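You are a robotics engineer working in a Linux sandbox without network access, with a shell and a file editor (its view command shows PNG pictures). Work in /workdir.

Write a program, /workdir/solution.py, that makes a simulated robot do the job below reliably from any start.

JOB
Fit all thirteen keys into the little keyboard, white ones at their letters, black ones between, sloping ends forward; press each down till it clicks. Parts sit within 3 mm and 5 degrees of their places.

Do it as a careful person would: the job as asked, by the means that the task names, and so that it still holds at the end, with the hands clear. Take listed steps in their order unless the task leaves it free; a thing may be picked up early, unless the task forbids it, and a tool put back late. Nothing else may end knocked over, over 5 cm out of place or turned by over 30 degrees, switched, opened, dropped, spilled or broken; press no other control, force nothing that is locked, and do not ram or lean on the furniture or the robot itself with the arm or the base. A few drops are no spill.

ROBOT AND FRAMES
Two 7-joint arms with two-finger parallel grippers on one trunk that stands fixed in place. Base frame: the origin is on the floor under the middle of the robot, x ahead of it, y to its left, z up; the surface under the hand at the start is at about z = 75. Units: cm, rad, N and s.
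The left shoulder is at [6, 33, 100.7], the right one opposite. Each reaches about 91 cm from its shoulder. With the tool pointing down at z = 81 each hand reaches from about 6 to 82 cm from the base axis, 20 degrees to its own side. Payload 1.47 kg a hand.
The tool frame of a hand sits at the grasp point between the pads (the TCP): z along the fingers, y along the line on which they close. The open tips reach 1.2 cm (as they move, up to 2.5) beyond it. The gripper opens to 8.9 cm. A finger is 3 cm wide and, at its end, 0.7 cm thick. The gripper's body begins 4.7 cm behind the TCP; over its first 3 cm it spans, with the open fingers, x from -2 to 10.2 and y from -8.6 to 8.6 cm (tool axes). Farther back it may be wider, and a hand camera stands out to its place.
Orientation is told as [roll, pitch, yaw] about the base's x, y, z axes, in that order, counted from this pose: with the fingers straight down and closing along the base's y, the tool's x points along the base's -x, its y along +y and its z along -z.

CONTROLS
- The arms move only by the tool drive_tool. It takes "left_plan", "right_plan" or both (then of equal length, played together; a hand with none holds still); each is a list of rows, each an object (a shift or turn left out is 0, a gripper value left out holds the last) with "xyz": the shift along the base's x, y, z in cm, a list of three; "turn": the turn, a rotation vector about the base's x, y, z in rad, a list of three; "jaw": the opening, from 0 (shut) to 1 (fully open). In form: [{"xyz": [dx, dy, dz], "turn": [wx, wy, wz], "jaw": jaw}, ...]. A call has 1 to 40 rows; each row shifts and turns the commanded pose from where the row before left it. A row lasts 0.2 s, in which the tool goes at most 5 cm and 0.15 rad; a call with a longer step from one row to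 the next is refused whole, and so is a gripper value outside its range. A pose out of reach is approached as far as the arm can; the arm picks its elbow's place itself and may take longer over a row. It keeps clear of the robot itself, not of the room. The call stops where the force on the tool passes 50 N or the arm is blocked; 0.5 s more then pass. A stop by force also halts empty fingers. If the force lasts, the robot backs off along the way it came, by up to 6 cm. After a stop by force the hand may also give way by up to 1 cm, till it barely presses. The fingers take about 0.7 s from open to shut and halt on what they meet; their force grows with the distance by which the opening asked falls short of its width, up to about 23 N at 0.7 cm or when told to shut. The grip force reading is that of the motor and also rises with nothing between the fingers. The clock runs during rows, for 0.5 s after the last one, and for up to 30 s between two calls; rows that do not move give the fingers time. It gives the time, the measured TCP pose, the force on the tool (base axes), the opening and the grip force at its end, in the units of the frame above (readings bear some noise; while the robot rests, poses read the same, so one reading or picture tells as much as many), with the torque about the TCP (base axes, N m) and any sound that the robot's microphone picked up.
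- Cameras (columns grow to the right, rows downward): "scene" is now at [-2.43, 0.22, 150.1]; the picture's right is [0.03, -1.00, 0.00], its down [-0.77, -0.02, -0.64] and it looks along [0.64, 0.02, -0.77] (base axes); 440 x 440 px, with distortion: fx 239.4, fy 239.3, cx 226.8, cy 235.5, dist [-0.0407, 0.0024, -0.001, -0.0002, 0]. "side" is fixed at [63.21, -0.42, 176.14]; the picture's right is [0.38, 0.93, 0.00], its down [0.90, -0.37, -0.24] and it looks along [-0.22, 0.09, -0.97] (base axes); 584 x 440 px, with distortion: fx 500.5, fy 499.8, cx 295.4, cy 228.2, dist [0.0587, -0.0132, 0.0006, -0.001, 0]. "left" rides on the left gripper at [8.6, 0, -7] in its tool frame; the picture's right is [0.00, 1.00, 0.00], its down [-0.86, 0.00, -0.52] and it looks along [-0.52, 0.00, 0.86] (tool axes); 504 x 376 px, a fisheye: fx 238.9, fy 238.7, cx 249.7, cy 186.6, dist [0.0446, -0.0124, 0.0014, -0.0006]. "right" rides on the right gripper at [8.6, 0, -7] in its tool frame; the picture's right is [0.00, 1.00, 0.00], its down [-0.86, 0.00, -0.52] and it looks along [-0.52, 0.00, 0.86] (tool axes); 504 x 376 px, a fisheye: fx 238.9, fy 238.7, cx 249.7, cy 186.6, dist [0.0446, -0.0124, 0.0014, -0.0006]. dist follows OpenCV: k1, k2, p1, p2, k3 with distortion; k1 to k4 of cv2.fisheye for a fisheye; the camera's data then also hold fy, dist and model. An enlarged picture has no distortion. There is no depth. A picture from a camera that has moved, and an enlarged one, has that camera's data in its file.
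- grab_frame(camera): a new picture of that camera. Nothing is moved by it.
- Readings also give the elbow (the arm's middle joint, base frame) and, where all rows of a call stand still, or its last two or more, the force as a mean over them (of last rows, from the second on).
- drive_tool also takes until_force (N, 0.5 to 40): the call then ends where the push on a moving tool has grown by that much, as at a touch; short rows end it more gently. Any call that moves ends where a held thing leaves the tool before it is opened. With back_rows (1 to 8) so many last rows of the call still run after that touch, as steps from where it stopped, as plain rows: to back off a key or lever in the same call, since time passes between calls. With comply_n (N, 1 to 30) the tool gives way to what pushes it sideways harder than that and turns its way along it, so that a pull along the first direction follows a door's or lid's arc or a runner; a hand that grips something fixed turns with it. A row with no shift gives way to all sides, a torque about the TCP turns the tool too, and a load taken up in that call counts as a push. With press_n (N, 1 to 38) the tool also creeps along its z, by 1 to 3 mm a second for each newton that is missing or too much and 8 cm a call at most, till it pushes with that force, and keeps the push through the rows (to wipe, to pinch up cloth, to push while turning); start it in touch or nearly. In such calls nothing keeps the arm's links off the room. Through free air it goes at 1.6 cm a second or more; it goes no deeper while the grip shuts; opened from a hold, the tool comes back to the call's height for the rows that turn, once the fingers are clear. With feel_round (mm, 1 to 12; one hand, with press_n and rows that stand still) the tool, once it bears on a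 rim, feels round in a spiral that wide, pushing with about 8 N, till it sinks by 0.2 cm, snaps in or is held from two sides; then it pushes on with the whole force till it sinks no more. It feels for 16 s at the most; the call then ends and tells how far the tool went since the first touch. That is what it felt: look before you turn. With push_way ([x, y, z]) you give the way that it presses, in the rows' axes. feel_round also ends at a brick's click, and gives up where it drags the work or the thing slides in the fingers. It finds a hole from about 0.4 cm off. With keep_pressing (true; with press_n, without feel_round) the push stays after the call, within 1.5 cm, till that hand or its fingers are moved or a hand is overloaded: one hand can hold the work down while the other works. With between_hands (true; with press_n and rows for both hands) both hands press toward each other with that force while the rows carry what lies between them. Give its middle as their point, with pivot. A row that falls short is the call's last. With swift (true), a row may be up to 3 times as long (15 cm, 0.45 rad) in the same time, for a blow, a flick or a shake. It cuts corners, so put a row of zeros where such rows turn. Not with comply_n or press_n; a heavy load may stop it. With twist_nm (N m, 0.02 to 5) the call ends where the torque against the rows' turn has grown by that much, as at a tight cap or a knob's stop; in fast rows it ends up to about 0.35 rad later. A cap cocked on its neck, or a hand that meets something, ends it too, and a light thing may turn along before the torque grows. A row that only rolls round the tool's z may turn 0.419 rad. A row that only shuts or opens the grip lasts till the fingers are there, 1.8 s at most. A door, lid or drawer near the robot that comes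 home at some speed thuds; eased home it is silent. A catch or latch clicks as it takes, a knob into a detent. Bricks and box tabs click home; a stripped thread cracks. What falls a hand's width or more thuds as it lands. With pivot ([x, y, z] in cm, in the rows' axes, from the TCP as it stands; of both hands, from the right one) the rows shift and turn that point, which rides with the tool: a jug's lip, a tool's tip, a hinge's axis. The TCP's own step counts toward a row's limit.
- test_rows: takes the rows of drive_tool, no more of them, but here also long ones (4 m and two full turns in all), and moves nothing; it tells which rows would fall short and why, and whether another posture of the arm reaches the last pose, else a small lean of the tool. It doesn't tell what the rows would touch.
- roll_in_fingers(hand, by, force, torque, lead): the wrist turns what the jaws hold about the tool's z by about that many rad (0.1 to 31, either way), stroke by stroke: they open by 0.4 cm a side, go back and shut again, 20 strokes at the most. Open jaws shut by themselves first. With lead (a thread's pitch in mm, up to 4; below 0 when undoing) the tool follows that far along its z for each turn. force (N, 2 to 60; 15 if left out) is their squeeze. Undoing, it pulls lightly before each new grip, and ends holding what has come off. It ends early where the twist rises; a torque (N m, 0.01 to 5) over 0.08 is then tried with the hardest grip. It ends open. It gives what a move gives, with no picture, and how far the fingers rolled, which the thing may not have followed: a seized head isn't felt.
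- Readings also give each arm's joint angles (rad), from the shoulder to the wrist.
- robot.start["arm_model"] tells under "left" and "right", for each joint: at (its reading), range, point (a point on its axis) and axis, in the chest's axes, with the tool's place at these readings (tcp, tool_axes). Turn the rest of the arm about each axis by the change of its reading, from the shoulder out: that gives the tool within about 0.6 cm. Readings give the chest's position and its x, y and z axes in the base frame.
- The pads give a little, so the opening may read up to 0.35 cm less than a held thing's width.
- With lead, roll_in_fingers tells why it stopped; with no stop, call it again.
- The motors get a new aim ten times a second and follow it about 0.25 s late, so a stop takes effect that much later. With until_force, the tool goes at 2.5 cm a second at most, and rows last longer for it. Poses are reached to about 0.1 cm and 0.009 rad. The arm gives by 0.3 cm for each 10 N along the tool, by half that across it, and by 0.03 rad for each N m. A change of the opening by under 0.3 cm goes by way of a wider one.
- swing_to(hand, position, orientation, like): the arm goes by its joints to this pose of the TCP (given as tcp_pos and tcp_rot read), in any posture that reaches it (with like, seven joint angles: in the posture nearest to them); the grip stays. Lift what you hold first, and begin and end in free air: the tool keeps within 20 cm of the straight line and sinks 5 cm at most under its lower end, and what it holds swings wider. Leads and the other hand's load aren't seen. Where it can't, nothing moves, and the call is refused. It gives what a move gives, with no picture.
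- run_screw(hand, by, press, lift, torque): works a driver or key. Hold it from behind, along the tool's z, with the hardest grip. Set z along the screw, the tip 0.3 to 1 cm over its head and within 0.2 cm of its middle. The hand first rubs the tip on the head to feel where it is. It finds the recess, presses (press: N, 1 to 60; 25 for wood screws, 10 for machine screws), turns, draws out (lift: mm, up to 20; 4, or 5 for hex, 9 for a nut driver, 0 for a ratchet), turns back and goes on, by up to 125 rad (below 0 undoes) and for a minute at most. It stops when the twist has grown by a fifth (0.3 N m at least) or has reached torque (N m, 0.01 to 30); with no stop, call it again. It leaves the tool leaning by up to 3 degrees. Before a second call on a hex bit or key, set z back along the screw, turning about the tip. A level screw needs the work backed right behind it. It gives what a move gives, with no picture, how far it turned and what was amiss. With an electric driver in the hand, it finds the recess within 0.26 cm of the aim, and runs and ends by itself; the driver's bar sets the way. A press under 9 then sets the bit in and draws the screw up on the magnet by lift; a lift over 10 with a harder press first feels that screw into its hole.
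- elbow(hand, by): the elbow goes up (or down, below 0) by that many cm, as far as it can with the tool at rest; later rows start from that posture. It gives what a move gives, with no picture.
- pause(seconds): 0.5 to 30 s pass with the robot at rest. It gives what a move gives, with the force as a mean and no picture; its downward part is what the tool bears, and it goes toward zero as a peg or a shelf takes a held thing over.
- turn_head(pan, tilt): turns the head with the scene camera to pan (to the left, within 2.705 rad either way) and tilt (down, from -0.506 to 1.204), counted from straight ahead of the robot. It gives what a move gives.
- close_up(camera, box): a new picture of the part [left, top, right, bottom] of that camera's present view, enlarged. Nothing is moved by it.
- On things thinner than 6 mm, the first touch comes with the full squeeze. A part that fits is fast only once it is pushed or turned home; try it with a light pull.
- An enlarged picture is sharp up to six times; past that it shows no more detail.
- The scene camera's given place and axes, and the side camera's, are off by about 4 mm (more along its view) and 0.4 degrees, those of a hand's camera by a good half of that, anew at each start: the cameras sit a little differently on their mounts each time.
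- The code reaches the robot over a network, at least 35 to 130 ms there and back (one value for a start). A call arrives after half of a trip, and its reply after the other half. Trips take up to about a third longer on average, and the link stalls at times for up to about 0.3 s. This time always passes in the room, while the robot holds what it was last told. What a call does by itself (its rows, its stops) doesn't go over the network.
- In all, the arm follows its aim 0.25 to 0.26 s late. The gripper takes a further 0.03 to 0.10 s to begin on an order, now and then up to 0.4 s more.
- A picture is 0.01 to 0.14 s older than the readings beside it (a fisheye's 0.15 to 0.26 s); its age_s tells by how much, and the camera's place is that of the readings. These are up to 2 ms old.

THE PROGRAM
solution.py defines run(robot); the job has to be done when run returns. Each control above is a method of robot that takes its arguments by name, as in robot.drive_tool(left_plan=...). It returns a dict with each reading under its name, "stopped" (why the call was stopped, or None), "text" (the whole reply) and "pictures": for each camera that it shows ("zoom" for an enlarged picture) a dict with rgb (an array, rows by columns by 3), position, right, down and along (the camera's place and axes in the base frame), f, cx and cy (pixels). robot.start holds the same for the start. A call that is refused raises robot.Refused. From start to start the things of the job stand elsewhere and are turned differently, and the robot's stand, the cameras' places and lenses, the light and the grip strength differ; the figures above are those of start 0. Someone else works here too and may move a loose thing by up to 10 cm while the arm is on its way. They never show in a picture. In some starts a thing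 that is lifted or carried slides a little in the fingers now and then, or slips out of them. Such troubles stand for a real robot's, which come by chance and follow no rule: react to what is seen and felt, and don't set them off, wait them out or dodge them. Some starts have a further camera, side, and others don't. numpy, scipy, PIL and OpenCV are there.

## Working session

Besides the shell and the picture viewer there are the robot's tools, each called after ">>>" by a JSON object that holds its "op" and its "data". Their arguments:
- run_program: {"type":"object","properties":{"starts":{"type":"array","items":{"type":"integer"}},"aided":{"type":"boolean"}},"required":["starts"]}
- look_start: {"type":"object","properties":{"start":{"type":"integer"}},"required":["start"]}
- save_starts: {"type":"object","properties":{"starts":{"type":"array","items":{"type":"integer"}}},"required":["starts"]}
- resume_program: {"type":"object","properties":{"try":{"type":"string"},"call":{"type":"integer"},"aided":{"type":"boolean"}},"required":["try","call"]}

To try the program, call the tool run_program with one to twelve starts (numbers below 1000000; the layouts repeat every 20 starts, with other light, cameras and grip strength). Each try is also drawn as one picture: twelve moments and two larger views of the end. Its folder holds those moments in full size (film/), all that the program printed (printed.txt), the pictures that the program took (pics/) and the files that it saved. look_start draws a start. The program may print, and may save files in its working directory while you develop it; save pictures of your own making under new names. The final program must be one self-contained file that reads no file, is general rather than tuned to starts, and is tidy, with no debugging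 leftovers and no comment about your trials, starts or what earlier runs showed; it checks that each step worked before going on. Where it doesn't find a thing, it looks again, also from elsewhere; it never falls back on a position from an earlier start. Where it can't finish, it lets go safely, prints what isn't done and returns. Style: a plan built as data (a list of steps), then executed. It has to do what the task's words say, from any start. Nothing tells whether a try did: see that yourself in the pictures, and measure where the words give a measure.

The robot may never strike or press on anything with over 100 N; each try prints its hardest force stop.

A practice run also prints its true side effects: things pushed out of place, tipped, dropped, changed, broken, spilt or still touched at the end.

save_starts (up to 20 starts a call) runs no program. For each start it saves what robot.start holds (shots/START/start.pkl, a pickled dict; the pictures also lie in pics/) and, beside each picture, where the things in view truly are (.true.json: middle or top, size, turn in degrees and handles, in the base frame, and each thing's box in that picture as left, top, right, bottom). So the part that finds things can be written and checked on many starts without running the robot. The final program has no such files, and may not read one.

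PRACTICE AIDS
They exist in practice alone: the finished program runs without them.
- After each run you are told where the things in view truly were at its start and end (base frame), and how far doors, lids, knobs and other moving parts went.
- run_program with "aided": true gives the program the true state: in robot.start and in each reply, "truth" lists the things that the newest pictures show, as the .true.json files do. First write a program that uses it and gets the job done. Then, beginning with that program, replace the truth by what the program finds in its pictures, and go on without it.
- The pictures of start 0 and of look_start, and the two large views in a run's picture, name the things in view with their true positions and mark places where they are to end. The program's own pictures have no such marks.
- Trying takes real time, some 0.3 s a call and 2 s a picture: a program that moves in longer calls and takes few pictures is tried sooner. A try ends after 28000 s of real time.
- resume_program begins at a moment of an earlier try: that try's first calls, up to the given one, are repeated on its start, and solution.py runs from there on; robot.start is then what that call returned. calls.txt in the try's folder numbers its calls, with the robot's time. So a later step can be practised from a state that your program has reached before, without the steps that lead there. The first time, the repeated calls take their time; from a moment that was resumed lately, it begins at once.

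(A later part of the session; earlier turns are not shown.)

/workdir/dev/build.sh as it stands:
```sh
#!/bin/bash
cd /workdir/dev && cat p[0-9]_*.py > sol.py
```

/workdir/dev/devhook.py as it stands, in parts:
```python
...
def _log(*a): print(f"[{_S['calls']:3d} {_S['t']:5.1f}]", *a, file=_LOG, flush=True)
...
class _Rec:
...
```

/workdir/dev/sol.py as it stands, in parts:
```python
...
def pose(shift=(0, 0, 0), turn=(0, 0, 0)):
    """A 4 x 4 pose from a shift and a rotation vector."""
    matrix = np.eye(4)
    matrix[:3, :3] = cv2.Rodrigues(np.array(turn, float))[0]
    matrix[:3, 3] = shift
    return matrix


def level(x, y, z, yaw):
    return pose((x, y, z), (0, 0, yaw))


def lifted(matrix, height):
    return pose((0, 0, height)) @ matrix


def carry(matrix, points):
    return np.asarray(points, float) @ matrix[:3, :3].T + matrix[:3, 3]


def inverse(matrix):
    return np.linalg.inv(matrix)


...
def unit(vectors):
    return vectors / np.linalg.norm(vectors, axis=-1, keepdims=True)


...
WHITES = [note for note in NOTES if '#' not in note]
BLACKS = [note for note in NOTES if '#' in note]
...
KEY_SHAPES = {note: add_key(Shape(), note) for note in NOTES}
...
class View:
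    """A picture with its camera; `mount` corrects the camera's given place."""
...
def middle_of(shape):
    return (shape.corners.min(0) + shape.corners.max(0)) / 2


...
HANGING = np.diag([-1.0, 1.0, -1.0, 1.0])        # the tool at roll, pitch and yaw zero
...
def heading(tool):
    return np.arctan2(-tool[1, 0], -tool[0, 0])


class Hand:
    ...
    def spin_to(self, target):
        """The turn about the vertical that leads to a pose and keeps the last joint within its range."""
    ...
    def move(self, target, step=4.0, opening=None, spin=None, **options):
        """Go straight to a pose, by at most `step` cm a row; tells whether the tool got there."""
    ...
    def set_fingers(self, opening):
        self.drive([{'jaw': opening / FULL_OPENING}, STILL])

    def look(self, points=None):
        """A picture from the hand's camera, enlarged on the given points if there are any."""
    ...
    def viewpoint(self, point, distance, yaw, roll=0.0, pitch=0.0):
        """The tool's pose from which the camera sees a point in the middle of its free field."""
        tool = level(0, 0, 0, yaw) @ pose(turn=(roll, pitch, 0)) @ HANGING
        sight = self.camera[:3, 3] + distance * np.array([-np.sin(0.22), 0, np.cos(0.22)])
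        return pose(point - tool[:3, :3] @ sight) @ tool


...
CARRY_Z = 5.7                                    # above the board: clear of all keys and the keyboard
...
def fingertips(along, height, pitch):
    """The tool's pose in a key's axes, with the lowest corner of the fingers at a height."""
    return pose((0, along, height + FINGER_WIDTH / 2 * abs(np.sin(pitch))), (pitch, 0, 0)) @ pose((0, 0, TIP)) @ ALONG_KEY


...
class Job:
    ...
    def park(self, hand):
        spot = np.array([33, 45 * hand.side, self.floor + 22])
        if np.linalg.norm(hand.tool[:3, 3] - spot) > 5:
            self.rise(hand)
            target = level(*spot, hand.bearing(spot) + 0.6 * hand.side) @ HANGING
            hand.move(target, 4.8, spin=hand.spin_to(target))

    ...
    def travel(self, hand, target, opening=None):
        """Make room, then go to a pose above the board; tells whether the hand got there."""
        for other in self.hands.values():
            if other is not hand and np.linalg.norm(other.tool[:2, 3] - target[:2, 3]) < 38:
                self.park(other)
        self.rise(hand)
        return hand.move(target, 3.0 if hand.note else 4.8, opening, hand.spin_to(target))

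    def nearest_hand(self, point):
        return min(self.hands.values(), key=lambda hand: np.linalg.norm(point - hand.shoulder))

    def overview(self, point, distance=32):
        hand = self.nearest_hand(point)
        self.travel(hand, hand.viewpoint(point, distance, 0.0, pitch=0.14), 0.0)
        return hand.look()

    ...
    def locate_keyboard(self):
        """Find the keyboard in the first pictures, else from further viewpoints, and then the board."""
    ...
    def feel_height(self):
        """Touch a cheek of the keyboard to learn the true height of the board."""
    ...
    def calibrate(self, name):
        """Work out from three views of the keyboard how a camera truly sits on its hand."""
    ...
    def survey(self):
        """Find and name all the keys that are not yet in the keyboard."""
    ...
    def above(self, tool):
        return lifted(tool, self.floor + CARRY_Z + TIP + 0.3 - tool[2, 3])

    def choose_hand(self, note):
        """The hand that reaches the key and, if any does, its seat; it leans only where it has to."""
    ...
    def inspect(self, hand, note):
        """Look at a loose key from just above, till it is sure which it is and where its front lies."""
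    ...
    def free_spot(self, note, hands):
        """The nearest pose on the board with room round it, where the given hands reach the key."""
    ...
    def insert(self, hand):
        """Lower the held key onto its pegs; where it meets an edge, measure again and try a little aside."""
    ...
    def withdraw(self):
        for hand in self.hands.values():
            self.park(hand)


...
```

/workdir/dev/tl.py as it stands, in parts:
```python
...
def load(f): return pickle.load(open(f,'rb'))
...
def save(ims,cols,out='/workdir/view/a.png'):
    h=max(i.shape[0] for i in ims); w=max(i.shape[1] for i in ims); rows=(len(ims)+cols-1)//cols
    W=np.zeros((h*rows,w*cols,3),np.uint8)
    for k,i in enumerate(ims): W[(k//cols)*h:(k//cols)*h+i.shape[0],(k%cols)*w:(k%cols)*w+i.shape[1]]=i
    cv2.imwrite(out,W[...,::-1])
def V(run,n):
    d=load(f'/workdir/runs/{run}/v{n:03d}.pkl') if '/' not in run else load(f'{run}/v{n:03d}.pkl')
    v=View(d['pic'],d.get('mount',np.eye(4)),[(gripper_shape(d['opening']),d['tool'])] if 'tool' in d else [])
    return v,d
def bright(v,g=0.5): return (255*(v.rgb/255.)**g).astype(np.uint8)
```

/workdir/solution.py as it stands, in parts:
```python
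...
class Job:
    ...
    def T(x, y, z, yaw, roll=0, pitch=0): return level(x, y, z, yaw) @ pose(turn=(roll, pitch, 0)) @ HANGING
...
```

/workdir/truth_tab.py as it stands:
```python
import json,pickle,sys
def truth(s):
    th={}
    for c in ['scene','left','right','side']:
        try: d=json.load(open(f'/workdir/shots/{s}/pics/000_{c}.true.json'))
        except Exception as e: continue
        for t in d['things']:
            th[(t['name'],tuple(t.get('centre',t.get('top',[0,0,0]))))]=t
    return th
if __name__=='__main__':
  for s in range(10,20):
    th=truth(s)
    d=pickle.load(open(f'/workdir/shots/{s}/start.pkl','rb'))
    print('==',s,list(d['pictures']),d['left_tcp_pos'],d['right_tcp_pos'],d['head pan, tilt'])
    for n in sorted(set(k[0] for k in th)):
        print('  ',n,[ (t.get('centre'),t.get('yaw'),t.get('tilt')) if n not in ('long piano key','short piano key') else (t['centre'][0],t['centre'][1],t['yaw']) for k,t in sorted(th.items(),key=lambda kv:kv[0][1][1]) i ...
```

```bash
cd /workdir && cat dev/devhook.py dev/tl.py dev/ed.py dev/lg.py dev/tr.py dev/x1.py kin.py; echo ------; cat runs/009_start25/printed.txt | cut -c1-220
```

```text
# ---- development hooks (not part of the final program)
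import pickle as _pk, time as _tm, sys as _sys, traceback as _tb
np.set_printoptions(precision=2, suppress=True, linewidth=200)
_LOG = open('log.txt', 'w'); _S = {'job': None, 'n': 0, 't': 0, 'calls': 0}
def _log(*a): print(f"[{_S['calls']:3d} {_S['t']:5.1f}]", *a, file=_LOG, flush=True)
def _p6(T): return np.r_[T[:3, 3], 100 * Rotation.from_matrix(T[:3, :3]).as_rotvec()]
def _caller(k=2):
    names = []; f = _sys._getframe(k)
    while f and len(names) < 3:
        if not f.f_code.co_name.startswith(('_', '<')): names.append(f.f_code.co_name)
        f = f.f_back
    return '<'.join(names)
class _Rec:
    def __init__(s, r): s._r = r; s.start = r.start; s.Refused = r.Refused
    def __getattr__(s, name):
        def _call(**kw):
            rep = getattr(s._r, name)(**kw); _S['calls'] += 1
            if 'time' in rep: _S['t'] = rep['time']
            if name in ('grab_frame', 'close_up'):
                j = _S['job']; _S['n'] += 1; h = j.hands.get(kw['camera'])
                st = dict(pic=list(rep['pictures'].values())[0], where=_caller(), keyboard=j.keyboard, seated=set(j.seated), loose=dict(j.loose), board=j.board, hand=kw['camera'])
                if h: st.update(tool=h.tool, opening=h.opening, mount=h.mount, note=h.note, hold=h.hold)
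                st['truth'] = rep.get('truth')
                _pk.dump(st, open(f"v{_S['n']:03d}.pkl", 'wb')); _log('  pic', _S['n'], kw.get('box', ''), st['where'])
            elif name == 'test_rows': _log('  test', rep['text'][:200])
            else:
                for h in ('left', 'right'):
                    if h + '_plan' in kw or kw.get('hand') == h:
                        ex = [l[:90] for l in rep['text'].split('\n') if l and not l.startswith(('time', 'left_', 'right_', 'chest', 'head ', 'left joints allow', 'right joints allow'))]
                        _log(' ', h[0], _caller(3), len(kw.get(h + '_plan', [])), rep[h + '_tcp_pos'], rep[h + '_tcp_rot'], 'F', rep[h + '_wrist_force'], 'T', rep[h + '_wrist_torque'], 'w', rep[h + '_gripper_width'], 'q7', rep[h + '_joint angles'][6], 'el', round(rep[h + '_elbow'][2]), *ex)
            return rep
        return _call
_refine, _read_key, _init, _run = refine, read_key, Job.__init__, run
def refine(views, shape, guess, *a, **k):
    T, s = _refine(views, shape, guess, *a, **k); c = _caller()
    if not c.startswith(('read_key', 'sight', 'tumb')): _log('  fit', c, 'body' if len(shape.planes) > 3 else 'key', round(s, 2), _p6(inverse(guess) @ T))
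    return T, s
def read_key(views, note, *a, **k):
    r = _read_key(views, note, *a, **k); c = _caller()
    if c.startswith('inspect') and r[0][0] > 0.6: _log('  read', note, [round(float(x[0]), 2) for x in r], _p6(r[0][1])[[0, 1, 2, 5]])
    return r
_match_creases = match_creases
def match_creases(view, placed, held):
    c = pose((0, 4.5, 1.7)); s, T = _match_creases(view, placed, held); _log('  creases', _caller(), round(float(s), 2), _p6(inverse(placed @ c) @ T @ c)[1:4]); return s, T
def _init2(s, robot): _init(s, robot); _S['job'] = s
Job.__init__ = _init2
def _wrap(action):
    def _w(job, *a):
        _log('STEP', action.__name__, *a)
        try: action(job, *a)
        except Trouble as e:
            _log('TROUBLE', e)
            if 'truth' in job.robot.start:
                job.robot.pause(seconds=1.0); t = job.robot.grab_frame(camera='scene')['truth']; _S['n0'] = _S['n']
                t = t['things'] if isinstance(t, dict) else t; kb = job.keyboard
                def _in(x): p = carry(inverse(kb), x['centre']); return abs(p[0]) < 9 and (abs(p[1] - 7) < .15 and abs(p[2] - 3) < .1 or abs(p[1] - 9.5) < .15 and abs(p[2] - 3.55) < .1) and x['tilt'] < 2
                _log('TRUTH', [(x['name'][:5], x['centre'], x['yaw'], x['tilt']) for x in t if 'centre' in x and ('piano' in x['name'] and not _in(x) or 'little' in x['name'])])
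            raise
        if action.__name__ == 'feel_height': _log('floor', job.floor)
        if action.__name__ == 'calibrate': _log('mount', _p6(job.hands[a[0]].mount), 'kb', carry(job.keyboard, (0, 8.5, 0)))
        if action.__name__ == 'survey': _log({n: _p6(bar_of(n, T))[[0, 1, 5]].round(1).tolist() for n, T in job.loose.items()})
    _w.__name__ = action.__name__
    return _w
PLAN = [(_wrap(a), *r) for a, *r in PLAN]
def run(robot):
    t = _tm.time()
    try: _run(_Rec(robot))
    except Exception: _tb.print_exc(file=_sys.stdout)
    print('robot time', _S['t'], 'calls', _S['calls'], 'pics', _S['n'], 'real', round(_tm.time() - t), 'cpu', round(_tm.process_time()))
import sys,pickle,time,glob; sys.path.insert(0,'/workdir'); sys.path.insert(0,'/workdir/dev')
from sol import *
import sol
from truth_tab import truth
np.set_printoptions(precision=3,suppress=True,linewidth=200)
def load(f): return pickle.load(open(f,'rb'))
def tcp(r,h):
    T=np.eye(4); T[:3,:3]=Rotation.from_euler('xyz',r[h+'_tcp_rot']).as_matrix()@np.diag([-1.,1,-1]); T[:3,3]=r[h+'_tcp_pos']; return T
def mk(f,h='right',mount=np.eye(4)):
    p,r=load(f)[:2]
    return View(p,mount,[(gripper_shape(r[h+'_gripper_width']),tcp(r,h))] if r and h+'_tcp_pos' in r else [])
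def p6(T): return np.r_[T[:3,3],Rotation.from_matrix(T[:3,:3]).as_rotvec()]
def overlay(v,items,others=(),sc=2,gamma=0.6,reach=0.1):
    im=cv2.resize((255*(v.rgb/255.)**gamma).astype(np.uint8),None,fx=sc,fy=sc,interpolation=cv2.INTER_CUBIC)
    for i,(shape,T) in enumerate(items):
        oth=list(others)+[it for j,it in enumerate(items) if j!=i]
        ch=v.outline(shape,T,oth,v.camera)
        if not len(ch): continue
        px=v.project(carry(T,shape.edges[ch,0])); f,n,c=v.find_edges(shape,ch,T,v.camera,reach)
        ok=(c>MIN_EDGE)&(np.abs(((px-f)*n).sum(1))<1.2)
        for u,o,cc in zip(px,ok,c): cv2.circle(im,tuple(np.round(((u+.5)*sc-.5)*8).astype(int)),8,(0,255,0) if o else (255,0,0) if cc>MIN_EDGE else (0,128,255),-1,cv2.LINE_AA,3)
    return im
def save(ims,cols,out='/workdir/view/a.png'):
    h=max(i.shape[0] for i in ims); w=max(i.shape[1] for i in ims); rows=(len(ims)+cols-1)//cols
    W=np.zeros((h*rows,w*cols,3),np.uint8)
    for k,i in enumerate(ims): W[(k//cols)*h:(k//cols)*h+i.shape[0],(k%cols)*w:(k%cols)*w+i.shape[1]]=i
    cv2.imwrite(out,W[...,::-1])
def V(run,n):
    d=load(f'/workdir/runs/{run}/v{n:03d}.pkl') if '/' not in run else load(f'{run}/v{n:03d}.pkl')
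    v=View(d['pic'],d.get('mount',np.eye(4)),[(gripper_shape(d['opening']),d['tool'])] if 'tool' in d else [])
    return v,d
def bright(v,g=0.5): return (255*(v.rgb/255.)**g).astype(np.uint8)
def sub(p,pairs):
    s=open(p).read()
    for a,b in pairs:
        if isinstance(a,tuple):
            assert s.count(a[0])==1,(p,a[0],s.count(a[0]))
            i=s.index(a[0]); j=s.index(a[1],i) if a[1] else len(s); s=s[:i]+b+s[j:]
        else:
            assert s.count(a)==1,(p,a,s.count(a)); s=s.replace(a,b)
    open(p,'w').write(s)
import sys,re
# lg.py run [from to] : compact log
f='/workdir/runs/'+sys.argv[1]+'/log.txt'; a=int(sys.argv[2]) if len(sys.argv)>2 else None
for l in open(f):
    m=re.match(r'\[\s*(\d+)',l)
    if not m: continue
    n=int(m.group(1))
    l=l.rstrip().replace('the force on the tool changed by as much as w','FORCE').replace('the force on the tool changed by as','FORCE')
    l=re.sub(r' T \[[^\]]*\]','',l); l=re.sub(r'\((left|right) hand\)','',l); l=re.sub(r'np.float64','',l); l=l.replace(', ',' '); l=re.sub(r'  +',' ',l)
    if a is None:
        if re.search(r'STEP|TROUBLE|key 0\.|key 1\.|creases.*measure|mount|reach|left the|leaves|thud',l): print(l.replace('measure_both<insert<fit','')[:170])
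    elif a<=n<=int(sys.argv[3]): print(l[:230])
import re,sys,pickle,json,glob
import numpy as np
run=sys.argv[1]; s=int(run.split('start')[1])%20
T0=[]
for f in glob.glob(f'/workdir/shots/{s}/pics/*.true.json'): T0+=[(t['centre'],t['yaw']) for t in json.load(open(f))['things'] if 'centre' in t]
L=open(f'/workdir/runs/{run}/log.txt').read().split('\n'); step=''; prev=None
for i,l in enumerate(L):
    if 'STEP' in l: step=l.split('STEP')[1]
    if 'TROUBLE' in l: tr=l
    if 'set_fingers<pick' in l: pk=re.findall(r'\[[^\]]*\]',l)[1]
    if 'TRUTH' in l:
        t=eval(l[l.index('TRUTH')+5:]); ch=[x for x in t if not any(np.abs(np.subtract(x[1],c)).max()<0.25 and abs(x[2]-y)<2 for c,y in T0)]
        if ch!=prev or 'slipped' in tr: print(run,step,tr[:12],tr[20:50],ch,'picked '+pk if 'slipped' in tr else '')
        prev=ch


def run(robot):
    np.set_printoptions(precision=2, suppress=True, linewidth=200)
    import pickle
    job = Job(robot); R, L = job.hands['right'], job.hands['left']
    def T(x, y, z, yaw, roll=0, pitch=0): return level(x, y, z, yaw) @ pose(turn=(roll, pitch, 0)) @ HANGING
    def go(h, t, tag, spin=None):
        ok = h.move(t, 4.8, spin=h.spin_to(t) if spin is None else spin); print(tag, ok, h.tool[:3, 3], round(heading(h.tool), 2), h.joints, round(h.reach(t), 1)); return ok
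    def test(h, t):
        rows = [{'xyz': (t[:3, 3] - h.aim[:3, 3]).tolist(), 'turn': turn_between(h.aim, t).tolist()}]
        return robot.test_rows(**{h.name + '_plan': rows})['text']
    def swing(h, t, like):
        rot = Rotation.from_matrix((t @ inverse(HANGING))[:3, :3]).as_euler('xyz')
        try:
            r = robot.swing_to(hand=h.name, position=t[:3, 3].tolist(), orientation=rot.tolist(), like=like); h.read(r); h.aim = h.tool; print('swing', r['time'], h.tool[:3, 3], h.joints)
        except robot.Refused as e: print('refused', e)
    job.park(L); job.park(R); print('park', R.joints, L.joints)
    tour = [(68, -1.6, 86, -1.65), (55, -20, 86, 0), (33, -30, 86, 0), (28, -12, 86, 3.1), (58.6, 7, 86, 3.1), (50, 16, 86, 0), (33, 10, 86, 1.6), (72, -25, 86, 0), (35, -45, 97, -1.0)]
    for p in tour: go(R, T(*p), p)
    q = R.joints.copy(); like = [q[0] - np.pi, -q[1], q[2] + np.pi, *q[3:]]
    swing(R, R.aim, like)
    for p in tour: go(R, T(*p), p)
    go(R, T(50, -15, 96, 0), 'mid'); swing(R, R.aim, [0.4, 0.1, 0, 2.0, 0, 1.2, float(R.joints[6])])
    for p in tour: go(R, T(*p), p)
    # handover
    job.hands['right'].set_fingers(2.9); L.set_fingers(3.2)
    tipA = np.array([50, -15, 88.0])
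    A = pose(tipA, (np.pi / 4, 0, 0)) @ pose((0, 0, 1.5)) @ HANGING
    go(R, T(50, -15, 92, 0), 'A0'); go(R, A, 'A', 0)
    for yaw in (0, np.pi):
        for dx in (7, -7) if yaw == 0 else (7,):
            B = pose(tipA + (dx, 0, 0), (-np.pi / 4, 0, 0)) @ pose((0, 0, 1.5)) @ level(0, 0, 0, yaw) @ HANGING
            pre = B @ pose((0, 0, -10)); go(L, T(*pre[:3, 3] + (0, 5, 2), yaw), 'B0'); go(L, pre, 'pre', 0)
            for d in (7, 6, 5, 4.5, 4, 3.5):
                B2 = pose((np.sign(dx) * d - dx, 0, 0)) @ B
                print('  yaw', yaw, 'dx', np.sign(dx) * d, test(L, B2)[:160].replace('\n', ' '))
            for c in ('left', 'right'):
                pic = robot.grab_frame(camera=c)['pictures'][c]; pickle.dump((pic, dict(L=L.tool, R=R.tool)), open(f'h_{yaw:.0f}_{dx}_{c}.pkl', 'wb'))
            go(L, T(*pre[:3, 3] + (0, 8, 2), yaw), 'back', 0)
import numpy as np, pickle
from scipy.spatial.transform import Rotation as Rot
R0=np.diag([-1.,1.,-1.])
def rpy(r,p,y): return Rot.from_euler('xyz',[r,p,y]).as_matrix()@R0
class Kin:
    def __init__(s,start,h):
        m=start['arm_model'][h]
        s.at=np.array(m['at']); s.rng=np.array(m['range']); s.pt=np.array(m['point'])+start['chest position']; s.ax=np.array(m['axis']); s.ax/=np.linalg.norm(s.ax,axis=1)[:,None]
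        s.tcp=np.array(m['tcp'])+start['chest position']; s.R=np.array(m['tool_axes']).T
    def fk(s,q):
        R=np.eye(3); t=np.zeros(3); pts=[];axs=[]
        for i in range(7):
            pts.append(R@s.pt[i]+t); axs.append(R@s.ax[i])
            Ri=Rot.from_rotvec(s.ax[i]*(q[i]-s.at[i])).as_matrix()
            t=t+R@(s.pt[i]-Ri@s.pt[i]); R=R@Ri
        return R@s.tcp+t,R@s.R,np.array(pts),np.array(axs)
if __name__=='__main__':
    st=pickle.load(open('shots/0/start.pkl','rb'))
    k=Kin(st,'right')
    np.set_printoptions(precision=3,suppress=True)
    for n in ['kb_top','kb_front','kb_side','bk_side','wk_top','bk_top']:
        pic,r=pickle.load(open(f'runs/003_start0/{n}.pkl','rb'))
        p,R,pts,axs=k.fk(r['right_joint angles'])
        Rt=rpy(*r['right_tcp_rot'])
        print(n,p-r['right_tcp_pos'],Rot.from_matrix(R@Rt.T).as_rotvec(),pts[3]-r['right_elbow'], Rt.T@(pic['position']-r['right_tcp_pos']), Rt.T@pic['along'],Rt.T@pic['right'])
    for h in ['left','right']:
        k=Kin(st,h)
        p,R,pts,axs=k.fk(np.zeros(7)); print(p,R,pts,axs,sep='\n')
    for s in range(6):
        st=pickle.load(open(f'shots/{s}/start.pkl','rb'))
        for h in ['left','right']:
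            pic=st['pictures'][h]; Rt=rpy(*st[h+'_tcp_rot'])
            print(s,h,Rt.T@(pic['position']-st[h+'_tcp_pos']), Rt.T@pic['along'],Rt.T@pic['right'],pic['f'],pic['fy'],pic['cx'],pic['cy'],pic['dist'])
------
park [ 0.17 -0.7  -0.48  2.55 -0.33  1.25 -2.23] [ 0.41 -0.81 -0.67  2.54 -0.48  1.32 -2.08]
(68, -1.6, 86, -1.65) True [68.01 -1.42 86.02] -1.65 [ 0.53  0.96 -0.12  0.9   0.09  1.28 -1.06] 62.7
(55, -20, 86, 0) True [ 55.03 -19.98  86.  ] -0.0 [ 0.17  0.25  0.1   2.05 -0.03  0.84 -2.86] 44.2
(33, -30, 86, 0) True [ 32.91 -29.96  85.97] -0.0 [ 0.17 -0.55 -0.07  2.87 -0.04  0.82 -3.  ] 22.0
(28, -12, 86, 3.1) True [ 28.12 -11.85  86.05] 3.1 [-0.17 -0.65  0.96  2.73  0.66  0.94  0.29] 24.9
(58.6, 7, 86, 3.1) True [58.66  6.93 85.96] 3.1 [-1.99 -0.96  2.27  1.19  0.7   1.29  0.36] 59.3
(50, 16, 86, 0) True [49.94 16.15 86.05] 0.0 [-1.98 -0.82  2.64  1.24  0.39  1.18 -2.5 ] 59.1
(33, 10, 86, 1.6) True [32.92  9.96 86.05] 1.6 [-0.95 -0.92  1.7   1.98  0.99  1.23  1.91] 44.3
(72, -25, 86, 0) True [ 71.96 -24.93  86.06] -0.0 [-2.95 -0.79  3.04  1.2   0.09  1.15 -3.06] 59.7
(35, -45, 97, -1.0) True [ 34.83 -44.88  97.03] -1.0 [-2.66  0.76  2.43  2.51 -0.49  1.29 -2.08] 31.7
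swing 50.1 [ 34.91 -44.98  97.07] [-2.56  0.82  2.36  2.5  -0.56  1.33 -2.01]
(68, -1.6, 86, -1.65) True [67.99 -1.59 85.81] -1.65 [-2.4  -1.02  2.56  0.92  0.51  1.32 -1.22] 62.7
(55, -20, 86, 0) True [ 55.02 -19.9   86.1 ] -0.0 [-2.4  -0.29  2.63  2.04  0.18  0.86 -3.01] 44.2
(33, -30, 86, 0) True [ 32.86 -29.86  85.8 ] -0.0 [-2.41  0.67  2.47  2.85 -0.51  0.9  -2.63] 22.0
(28, -12, 86, 3.1) True [ 28.06 -12.04  86.02] 3.1 [-1.91  0.45  2.64  2.76 -0.29  0.81  1.03] 24.9
(58.6, 7, 86, 3.1) True [58.53  7.   85.9 ] 3.1 [-2.17 -0.83  2.64  1.23  0.39  1.18  0.49] 59.3
(50, 16, 86, 0) True [50.12 16.05 86.04] 0.0 [-2.   -0.82  2.66  1.23  0.38  1.17 -2.49] 59.1
(33, 10, 86, 1.6) True [32.9   9.77 86.03] 1.6 [-0.95 -0.89  1.71  1.98  0.96  1.21  1.91] 44.3
(72, -25, 86, 0) True [ 72.02 -25.13  85.97] -0.0 [-2.96 -0.79  3.05  1.21  0.07  1.15 -3.06] 59.7
(35, -45, 97, -1.0) True [ 35.07 -45.04  97.09] -1.0 [-2.64  0.76  2.41  2.5  -0.5   1.29 -2.07] 31.7
mid True [ 49.96 -15.04  95.94] -0.0 [-1.92 -0.04  2.3   2.03  0.03  1.09 -2.78] 44.7
swing 100.1 [ 50.01 -15.01  95.97] [ 0.22  0.03  0.17  2.03 -0.01  1.08 -2.75]
(68, -1.6, 86, -1.65) True [68.04 -1.53 85.96] -1.65 [ 0.5   0.95 -0.06  0.92  0.05  1.26 -1.04] 62.7
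(55, -20, 86, 0) True [ 54.83 -19.97  85.99] 0.0 [ 0.1   0.25  0.17  2.05 -0.05  0.84 -2.85] 44.2
(33, -30, 86, 0) True [ 32.94 -30.01  85.82] -0.0 [ 0.14 -0.54 -0.03  2.88 -0.02  0.81 -3.02] 22.0
(28, -12, 86, 3.1) True [ 28.04 -11.94  85.94] 3.1 [-0.2  -0.68  0.99  2.73  0.7   0.96  0.26] 24.9
(58.6, 7, 86, 3.1) True [58.63  6.89 86.07] 3.1 [-1.98 -0.96  2.26  1.21  0.71  1.28  0.35] 59.3
(50, 16, 86, 0) True [50.01 16.11 85.96] -0.0 [-1.97 -0.83  2.62  1.24  0.41  1.18 -2.5 ] 59.1
(33, 10, 86, 1.6) True [32.99  9.88 85.94] 1.6 [-0.95 -0.93  1.7   1.97  0.99  1.24  1.9 ] 44.3
(72, -25, 86, 0) True [ 72.   -24.91  86.02] -0.0 [-2.95 -0.79  3.04  1.2   0.08  1.15 -3.06] 59.7
(35, -45, 97, -1.0) True [ 35.   -45.    96.81] -1.0 [-2.67  0.75  2.42  2.51 -0.49  1.27 -2.08] 31.7
A0 True [ 49.92 -14.81  91.98] 0.0 [-1.95 -0.1   2.33  2.1   0.09  0.98 -2.82] 43.0
A False [ 49.92 -15.21  91.12] -0.01 [-2.63 -0.03  2.93  2.2   0.33  0.86 -3.05] 36.8
B0 True [57.14 -1.84 98.18] 0.01 [ 0.9   0.56 -0.44  1.28  0.23  1.35 -2.67] 58.5
pre True [56.93 -6.85 96.18] -0.0 [-0.13  0.49  0.75  1.78  0.59  0.67 -3.06] 49.6
  yaw 0 dx 7 every row is in reach
  yaw 0 dx 6 every row is in reach
  yaw 0 dx 5 every row is in reach
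  yaw 0 dx 4.5 every row is in reach
  yaw 0 dx 4 every row is in reach
  yaw 0 dx 3.5 every row is in reach
back True [56.96  1.13 98.16] 0.0 [ 0.25  0.48  0.41  1.4  -0.2   1.31 -2.46] 57.0
B0 True [42.95 -1.71 98.11] 0.0 [ 0.27  0.13  0.51  1.86 -0.07  1.17 -2.33] 48.6
pre True [43.01 -7.01 96.09] -0.01 [-0.81  0.76  1.57  2.29 -0.34  0.36 -2.31] 37.6
  yaw 0 dx -7 every row is in reach
  yaw 0 dx -6 every row is in reach
  yaw 0 dx -5 every row is in reach
  yaw 0 dx -4.5 every row is in reach
  yaw 0 dx -4 every row is in reach
  yaw 0 dx -3.5 every row is in reach
back True [43.05  1.16 98.24] -0.0 [-0.64  0.33  1.49  1.93 -0.35  1.2  -2.17] 46.8
B0 True [56.86 -1.89 98.15] 3.14 [ 0.2   0.58  0.58  1.28 -0.32  1.37  0.78] 58.5
pre True [57.   -6.92 96.14] -3.14 [-0.32  0.6   0.99  1.8   0.33  0.6   0.24] 49.6
  yaw 3.141592653589793 dx 7 every row is in reach
  yaw 3.141592653589793 dx 6 every row is in reach
  yaw 3.141592653589793 dx 5 every row is in reach
  yaw 3.141592653589793 dx 4.5 every row is in reach
  yaw 3.141592653589793 dx 4 every row is in reach
  yaw 3.141592653589793 dx 3.5 every row is in reach
back True [56.96  1.02 98.24] -3.14 [ 0.13  0.52  0.59  1.39 -0.29  1.32  0.73] 57.0
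```

```bash
cd /workdir && cat > dev/t10.py <<'E'
from tl import *
ims=[]
for run,n in [('007_start1',95),('007_start1',103),('008_start25',65),('008_start25',87),('008_start39',109),('008_start37',60)]:
    v,d=V(run,n); ims.append(bright(v,0.6)); print(run,n,v.rgb.shape,d['where'],v.focal)
save(ims,3)
E
cd dev && python3 t10.py
```

```text
007_start1 95 (504, 504, 3) look<inspect<fit [594.1 594.1]
007_start1 103 (504, 504, 3) look<inspect<fit [593.7 593.7]
008_start25 65 (504, 504, 3) look<inspect<fit [575.9 575.9]
008_start25 87 (504, 504, 3) look<inspect<fit [574.8 574.8]
008_start39 109 (504, 504, 3) look<inspect<fit [592.3 592.3]
008_start37 60 (504, 504, 3) look<inspect<fit [592.3 592.3]
```

View /workdir/view/a.png

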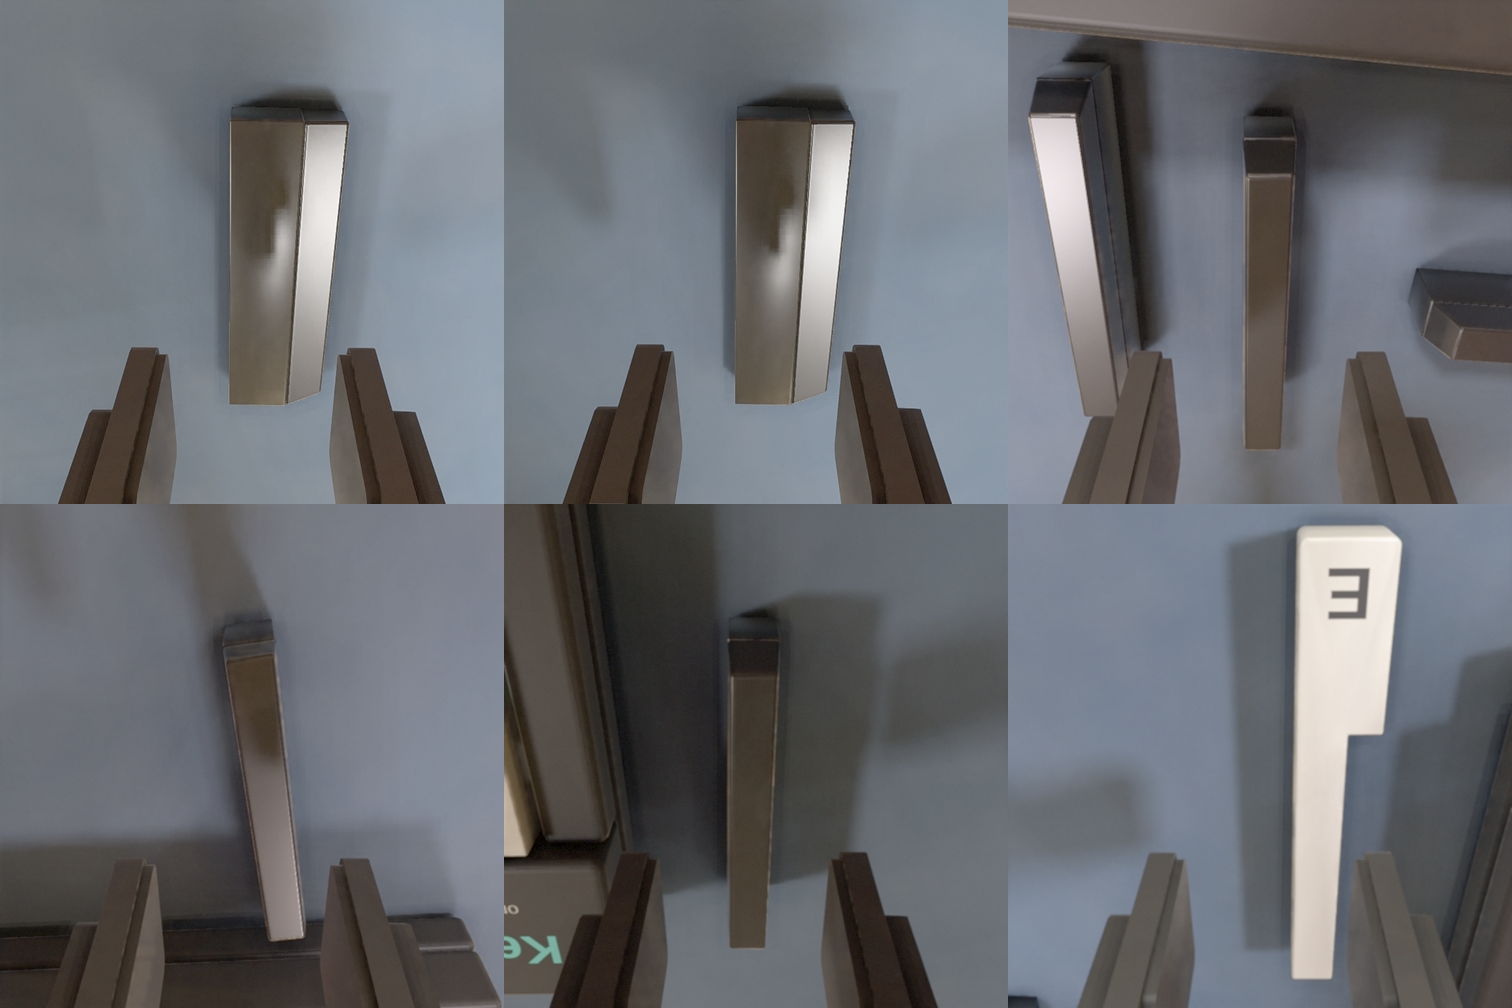

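```bash
cd /workdir/dev && cat > t11.py <<'E'
from tl import *
import glob
ims=[]
for f in sorted(glob.glob('/workdir/runs/009_start25/h_*.pkl')):
    p,t=load(f); v=View(p); ims.append(bright(v,0.6)); print(f[-18:])
save(ims,3)
E
python3 t11.py
```

```text
25/h_0_-7_left.pkl
5/h_0_-7_right.pkl
t25/h_0_7_left.pkl
25/h_0_7_right.pkl
t25/h_3_7_left.pkl
25/h_3_7_right.pkl
```

View /workdir/view/a.png

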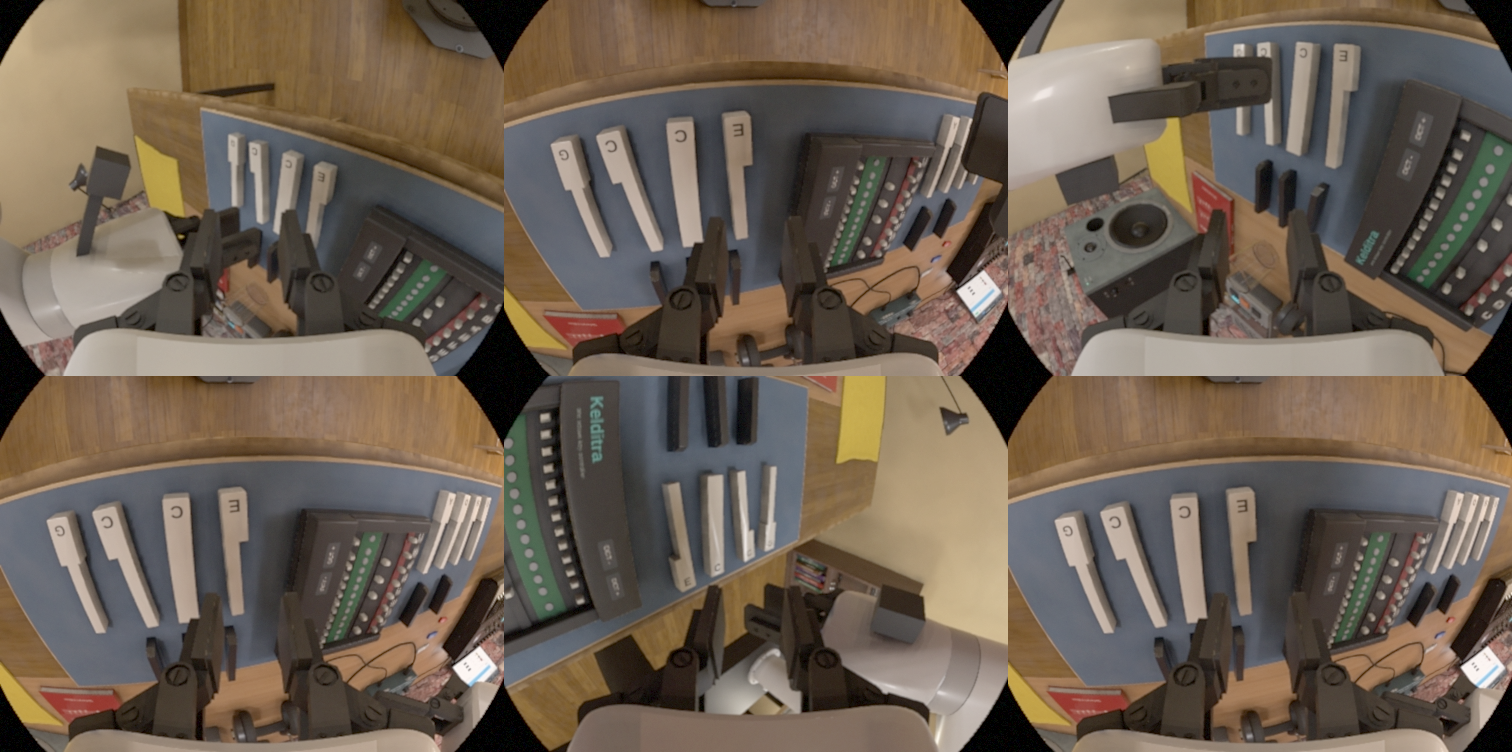

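```bash
cd /workdir/dev && cat > x2.py <<'E'

ROLLS = [pose(turn=(0, -k * np.pi / 2, 0)) for k in range(4)]
def face_up(placed): return int(np.argmax([(placed @ inverse(roll))[2, 2] for roll in ROLLS]))
def resting(note, face):
    corners = carry(ROLLS[face], KEY_SHAPES[note].corners)
    step = corners[-8:, 2].min() - corners[:8, 2].min() if note in WHITES else 0
    rest = pose(turn=(-np.arctan(step / 9.2), 0, 0)) @ ROLLS[face]
    corners = carry(rest, KEY_SHAPES[note].corners)
    return pose((*-(corners.min(0) + corners.max(0))[:2] / 2, -corners[:, 2].min())) @ rest
class Grip:
    def __init__(self, note, face, along, depth, pitch=0.0, backward=False):
        corners = carry(ROLLS[face], KEY_SHAPES[note].corners)
        if note in WHITES: corners = corners[:8] if along < 4.8 else corners[8:]
        low, high = corners.min(0), corners.max(0)
        self.width = high[0] - low[0]
        self.tool = inverse(ROLLS[face]) @ pose(((low[0] + high[0]) / 2, 0, 0)) @ fingertips(along, high[2] - depth, pitch) @ level(0, 0, 0, np.pi * backward)
def end_grip(note, face, rear):
    length = 2 * middle_of(KEY_SHAPES[note])[1]
    return Grip(note, face, length - 2 if rear else 2, 1.5 if note in BLACKS and face % 2 == 0 else 0.95, 0, rear)
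def take(job, hand, note, grip):
    placed = job.loose[note]; target = placed @ grip.tool
    assert job.travel(hand, job.above(target), grip.width + 1.6)
    hand.move(lifted(target, 3), 1.0); hand.move(target, 0.4, until_force=6); hand.set_fingers(0)
    _log('TAKE', grip.width, hand.opening); hand.note, hand.hold, hand.width = note, inverse(grip.tool), grip.width; del job.loose[note]
def hand_over(job, giver, taker, face, rear):
    note = giver.note; grip = end_grip(note, face, not rear)
    spot = job.free_spot(note, [taker, giver]); centre = carry(spot, (0, middle_of(KEY_SHAPES[note])[1], 0))
    a, b = -giver.hold[2, :3], -grip.tool[:3, 2]
    up, across = unit(a + b), unit(b - a) * taker.side
    key = np.eye(4); key[:3, :3] = np.cross(across, up), across, up
    key = key @ pose(-middle_of(KEY_SHAPES[note]))
    near = giver if (key @ inverse(giver.hold))[0, 3] < 0 else taker
    key = level(*centre[:2], job.floor + 10, 0.5 * near.side) @ key
    _log('HANDOVER', note, giver.name, 'near', near.name, centre)
    ok = job.travel(giver, key @ inverse(giver.hold)); _log('giver', ok, giver.joints)
    tb = key @ grip.tool; pre = tb @ pose((0, 0, -12))
    ok = taker.move(pre, 4.8, grip.width + 1.6, taker.spin_to(pre)); _log('taker', ok, taker.joints)
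    taker.look(); 
    ok = taker.move(tb @ pose((0, 0, -3)), 2.0); ok = taker.move(tb, 0.4, until_force=5); _log('taker in', ok, taker.joints)
    taker.look(); giver.look()
    taker.set_fingers(0); _log('closed', taker.opening, grip.width, taker.force)
    giver.note = None; giver.set_fingers(giver.width + 1.6)
    taker.note, taker.hold, taker.width = note, inverse(grip.tool), grip.width
    giver.move(giver.aim @ pose((0, 0, -12)), 2.0); job.park(giver)
    bar = spot @ pose((0, middle_of(KEY_SHAPES[note])[1], 0))
    rest = min((bar @ level(0, 0, 0, yaw) @ resting(note, face) for yaw in (0, np.pi)), key=lambda r: abs(taker.spin_to(r @ grip.tool)))
    target = rest @ grip.tool
    job.travel(taker, lifted(target, CARRY_Z)); taker.look()
    taker.move(lifted(target, 1.5), 1.5, until_force=3); taker.move(lifted(target, -0.4), 0.2, until_force=2.5)
    _log('set down', taker.tool[2, 3] - target[2, 3]); taker.note = None; taker.set_fingers(grip.width + 1.2); job.loose[note] = rest
    # pictures
    mid = carry(rest, middle_of(KEY_SHAPES[note])); box = carry(rest, KEY_SHAPES[note].corners + 1.5 * np.sign(KEY_SHAPES[note].corners - middle_of(KEY_SHAPES[note])))
    g = Grip(note, face, 4.5 if note in BLACKS else 8.3, 1.0, 0, not rear)
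    job.travel(taker, job.above(rest @ g.tool), 4.0); taker.look(box); yaw = heading(taker.tool)
    for roll in (0.5, -0.5):
        job.travel(taker, taker.viewpoint(mid, 20, yaw, roll), 0.0); taker.look(box)
    job.overview(np.r_[mid[:2] + (3, 4), job.floor]); job.nearest_hand(np.r_[mid[:2] + (3, 4), job.floor]).look(box)
def run(robot):
    robot = _Rec(robot); job = Job(robot)
    try:
        job.locate_keyboard(); job.feel_height(); job.calibrate('right'); job.calibrate('left'); job.survey()
        R, L = job.hands['right'], job.hands['left']
        job.park(L); job.travel(R, level(48, -8, 96, 0) @ HANGING, 2.5)
        t = level(48, -8, 95, 0); L.move(level(48, 22, 100, 0.8) @ HANGING, 4.8, 0.0, L.spin_to(level(48, 22, 100, 0.8) @ HANGING))
        job.travel(R, level(48, -8, 96, -np.pi / 2) @ HANGING, 2.5) if False else R.move(level(48, -8, 96, -np.pi / 2) @ HANGING, 4.8, None, -np.pi / 2)
        v = L.viewpoint(np.array([48, -8, 96.]), 24, np.pi / 2, 0, 1.0); L.move(v, 4.8, spin=L.spin_to(v))
        L.look(carry(R.tool, [(x, y, z) for x in (-2, 2) for y in (-6, 6) for z in (-6, 3)])); _log('RTOOL', R.tool.tolist(), R.opening)
        job.park(L); job.park(R)
        mid = carry(job.keyboard, (0, 8.5, 0))
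        for kind, faces in ((WHITES, (1, 2, 3, 0)), (BLACKS, (3, 0, 1, 2))):
            note = min((n for n in job.loose if n in kind and n != 'high C'), key=lambda n: abs(job.loose[n][1, 3]))
            hand = job.choose_hand(note); job.inspect(hand, note)
            for k, face in enumerate(faces):
                placed = job.loose[note]; giver = job.nearest_hand(placed[:3, 3]); taker = R if giver is L else L
                rear = bool(k % 2)
                take(job, giver, note, end_grip(note, face_up(placed), rear)); hand_over(job, giver, taker, face, rear)
    except Exception: _tb.print_exc(file=_sys.stdout)
    job.withdraw()
E
./build.sh && cat sol.py devhook.py x2.py > ../solution.py && python3 -c "
import sys; sys.path.insert(0,'..'); import solution as s, numpy as np
for n in ('E','D','C#'):
  for f in range(4):
    r=s.resting(n,f); print(n,f,s.face_up(r), s.carry(r,s.KEY_SHAPES[n].corners).min(0), s.carry(r,s.KEY_SHAPES[n].corners).max(0), (r@s.end_grip(n,f,True).tool)[:3,2:].T.ravel())
"; rm -f log.txt
```

```text
E 0 0 [-1.12 -7.    0.  ] [1.12 7.   1.8 ] [ 0.    0.   -1.    0.47  5.    3.3 ]
E 1 1 [-0.9  -7.08  0.  ] [0.9  7.08 2.73] [ 0.   -0.1  -0.99  0.    5.24  3.  ]
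E 2 2 [-1.12 -7.    0.  ] [1.12 7.   1.8 ] [ 0.    0.   -1.   -0.47  5.    3.3 ]
E 3 3 [-0.9 -7.   0. ] [0.9  7.   2.25] [ 0.    0.   -1.    0.    5.    2.81]
D 0 0 [-1.12 -7.    0.  ] [1.12 7.   1.8 ] [ 0.   0.  -1.  -0.   5.   3.3]
D 1 1 [-0.9  -7.04  0.  ] [0.9  7.04 2.49] [ 0.   -0.05 -1.    0.    5.12  2.91]
D 2 2 [-1.12 -7.    0.  ] [1.12 7.   1.8 ] [ 0.   0.  -1.   0.   5.   3.3]
D 3 3 [-0.9  -7.04  0.  ] [0.9  7.04 2.49] [ 0.   -0.05 -1.    0.    5.12  2.91]
C# 0 0 [-0.62 -4.53  0.  ] [0.62 4.53 2.9 ] [ 0.    0.   -1.    0.    2.53  3.85]
C# 1 1 [-1.45 -4.53  0.  ] [1.45 4.53 1.24] [ 0.    0.   -1.    0.    2.53  2.74]
C# 2 2 [-0.62 -4.53  0.  ] [0.62 4.53 2.9 ] [ 0.    0.   -1.    0.    2.53  3.85]
C# 3 3 [-1.45 -4.53  0.  ] [1.45 4.53 1.24] [ 0.    0.   -1.    0.    2.53  2.74]
```

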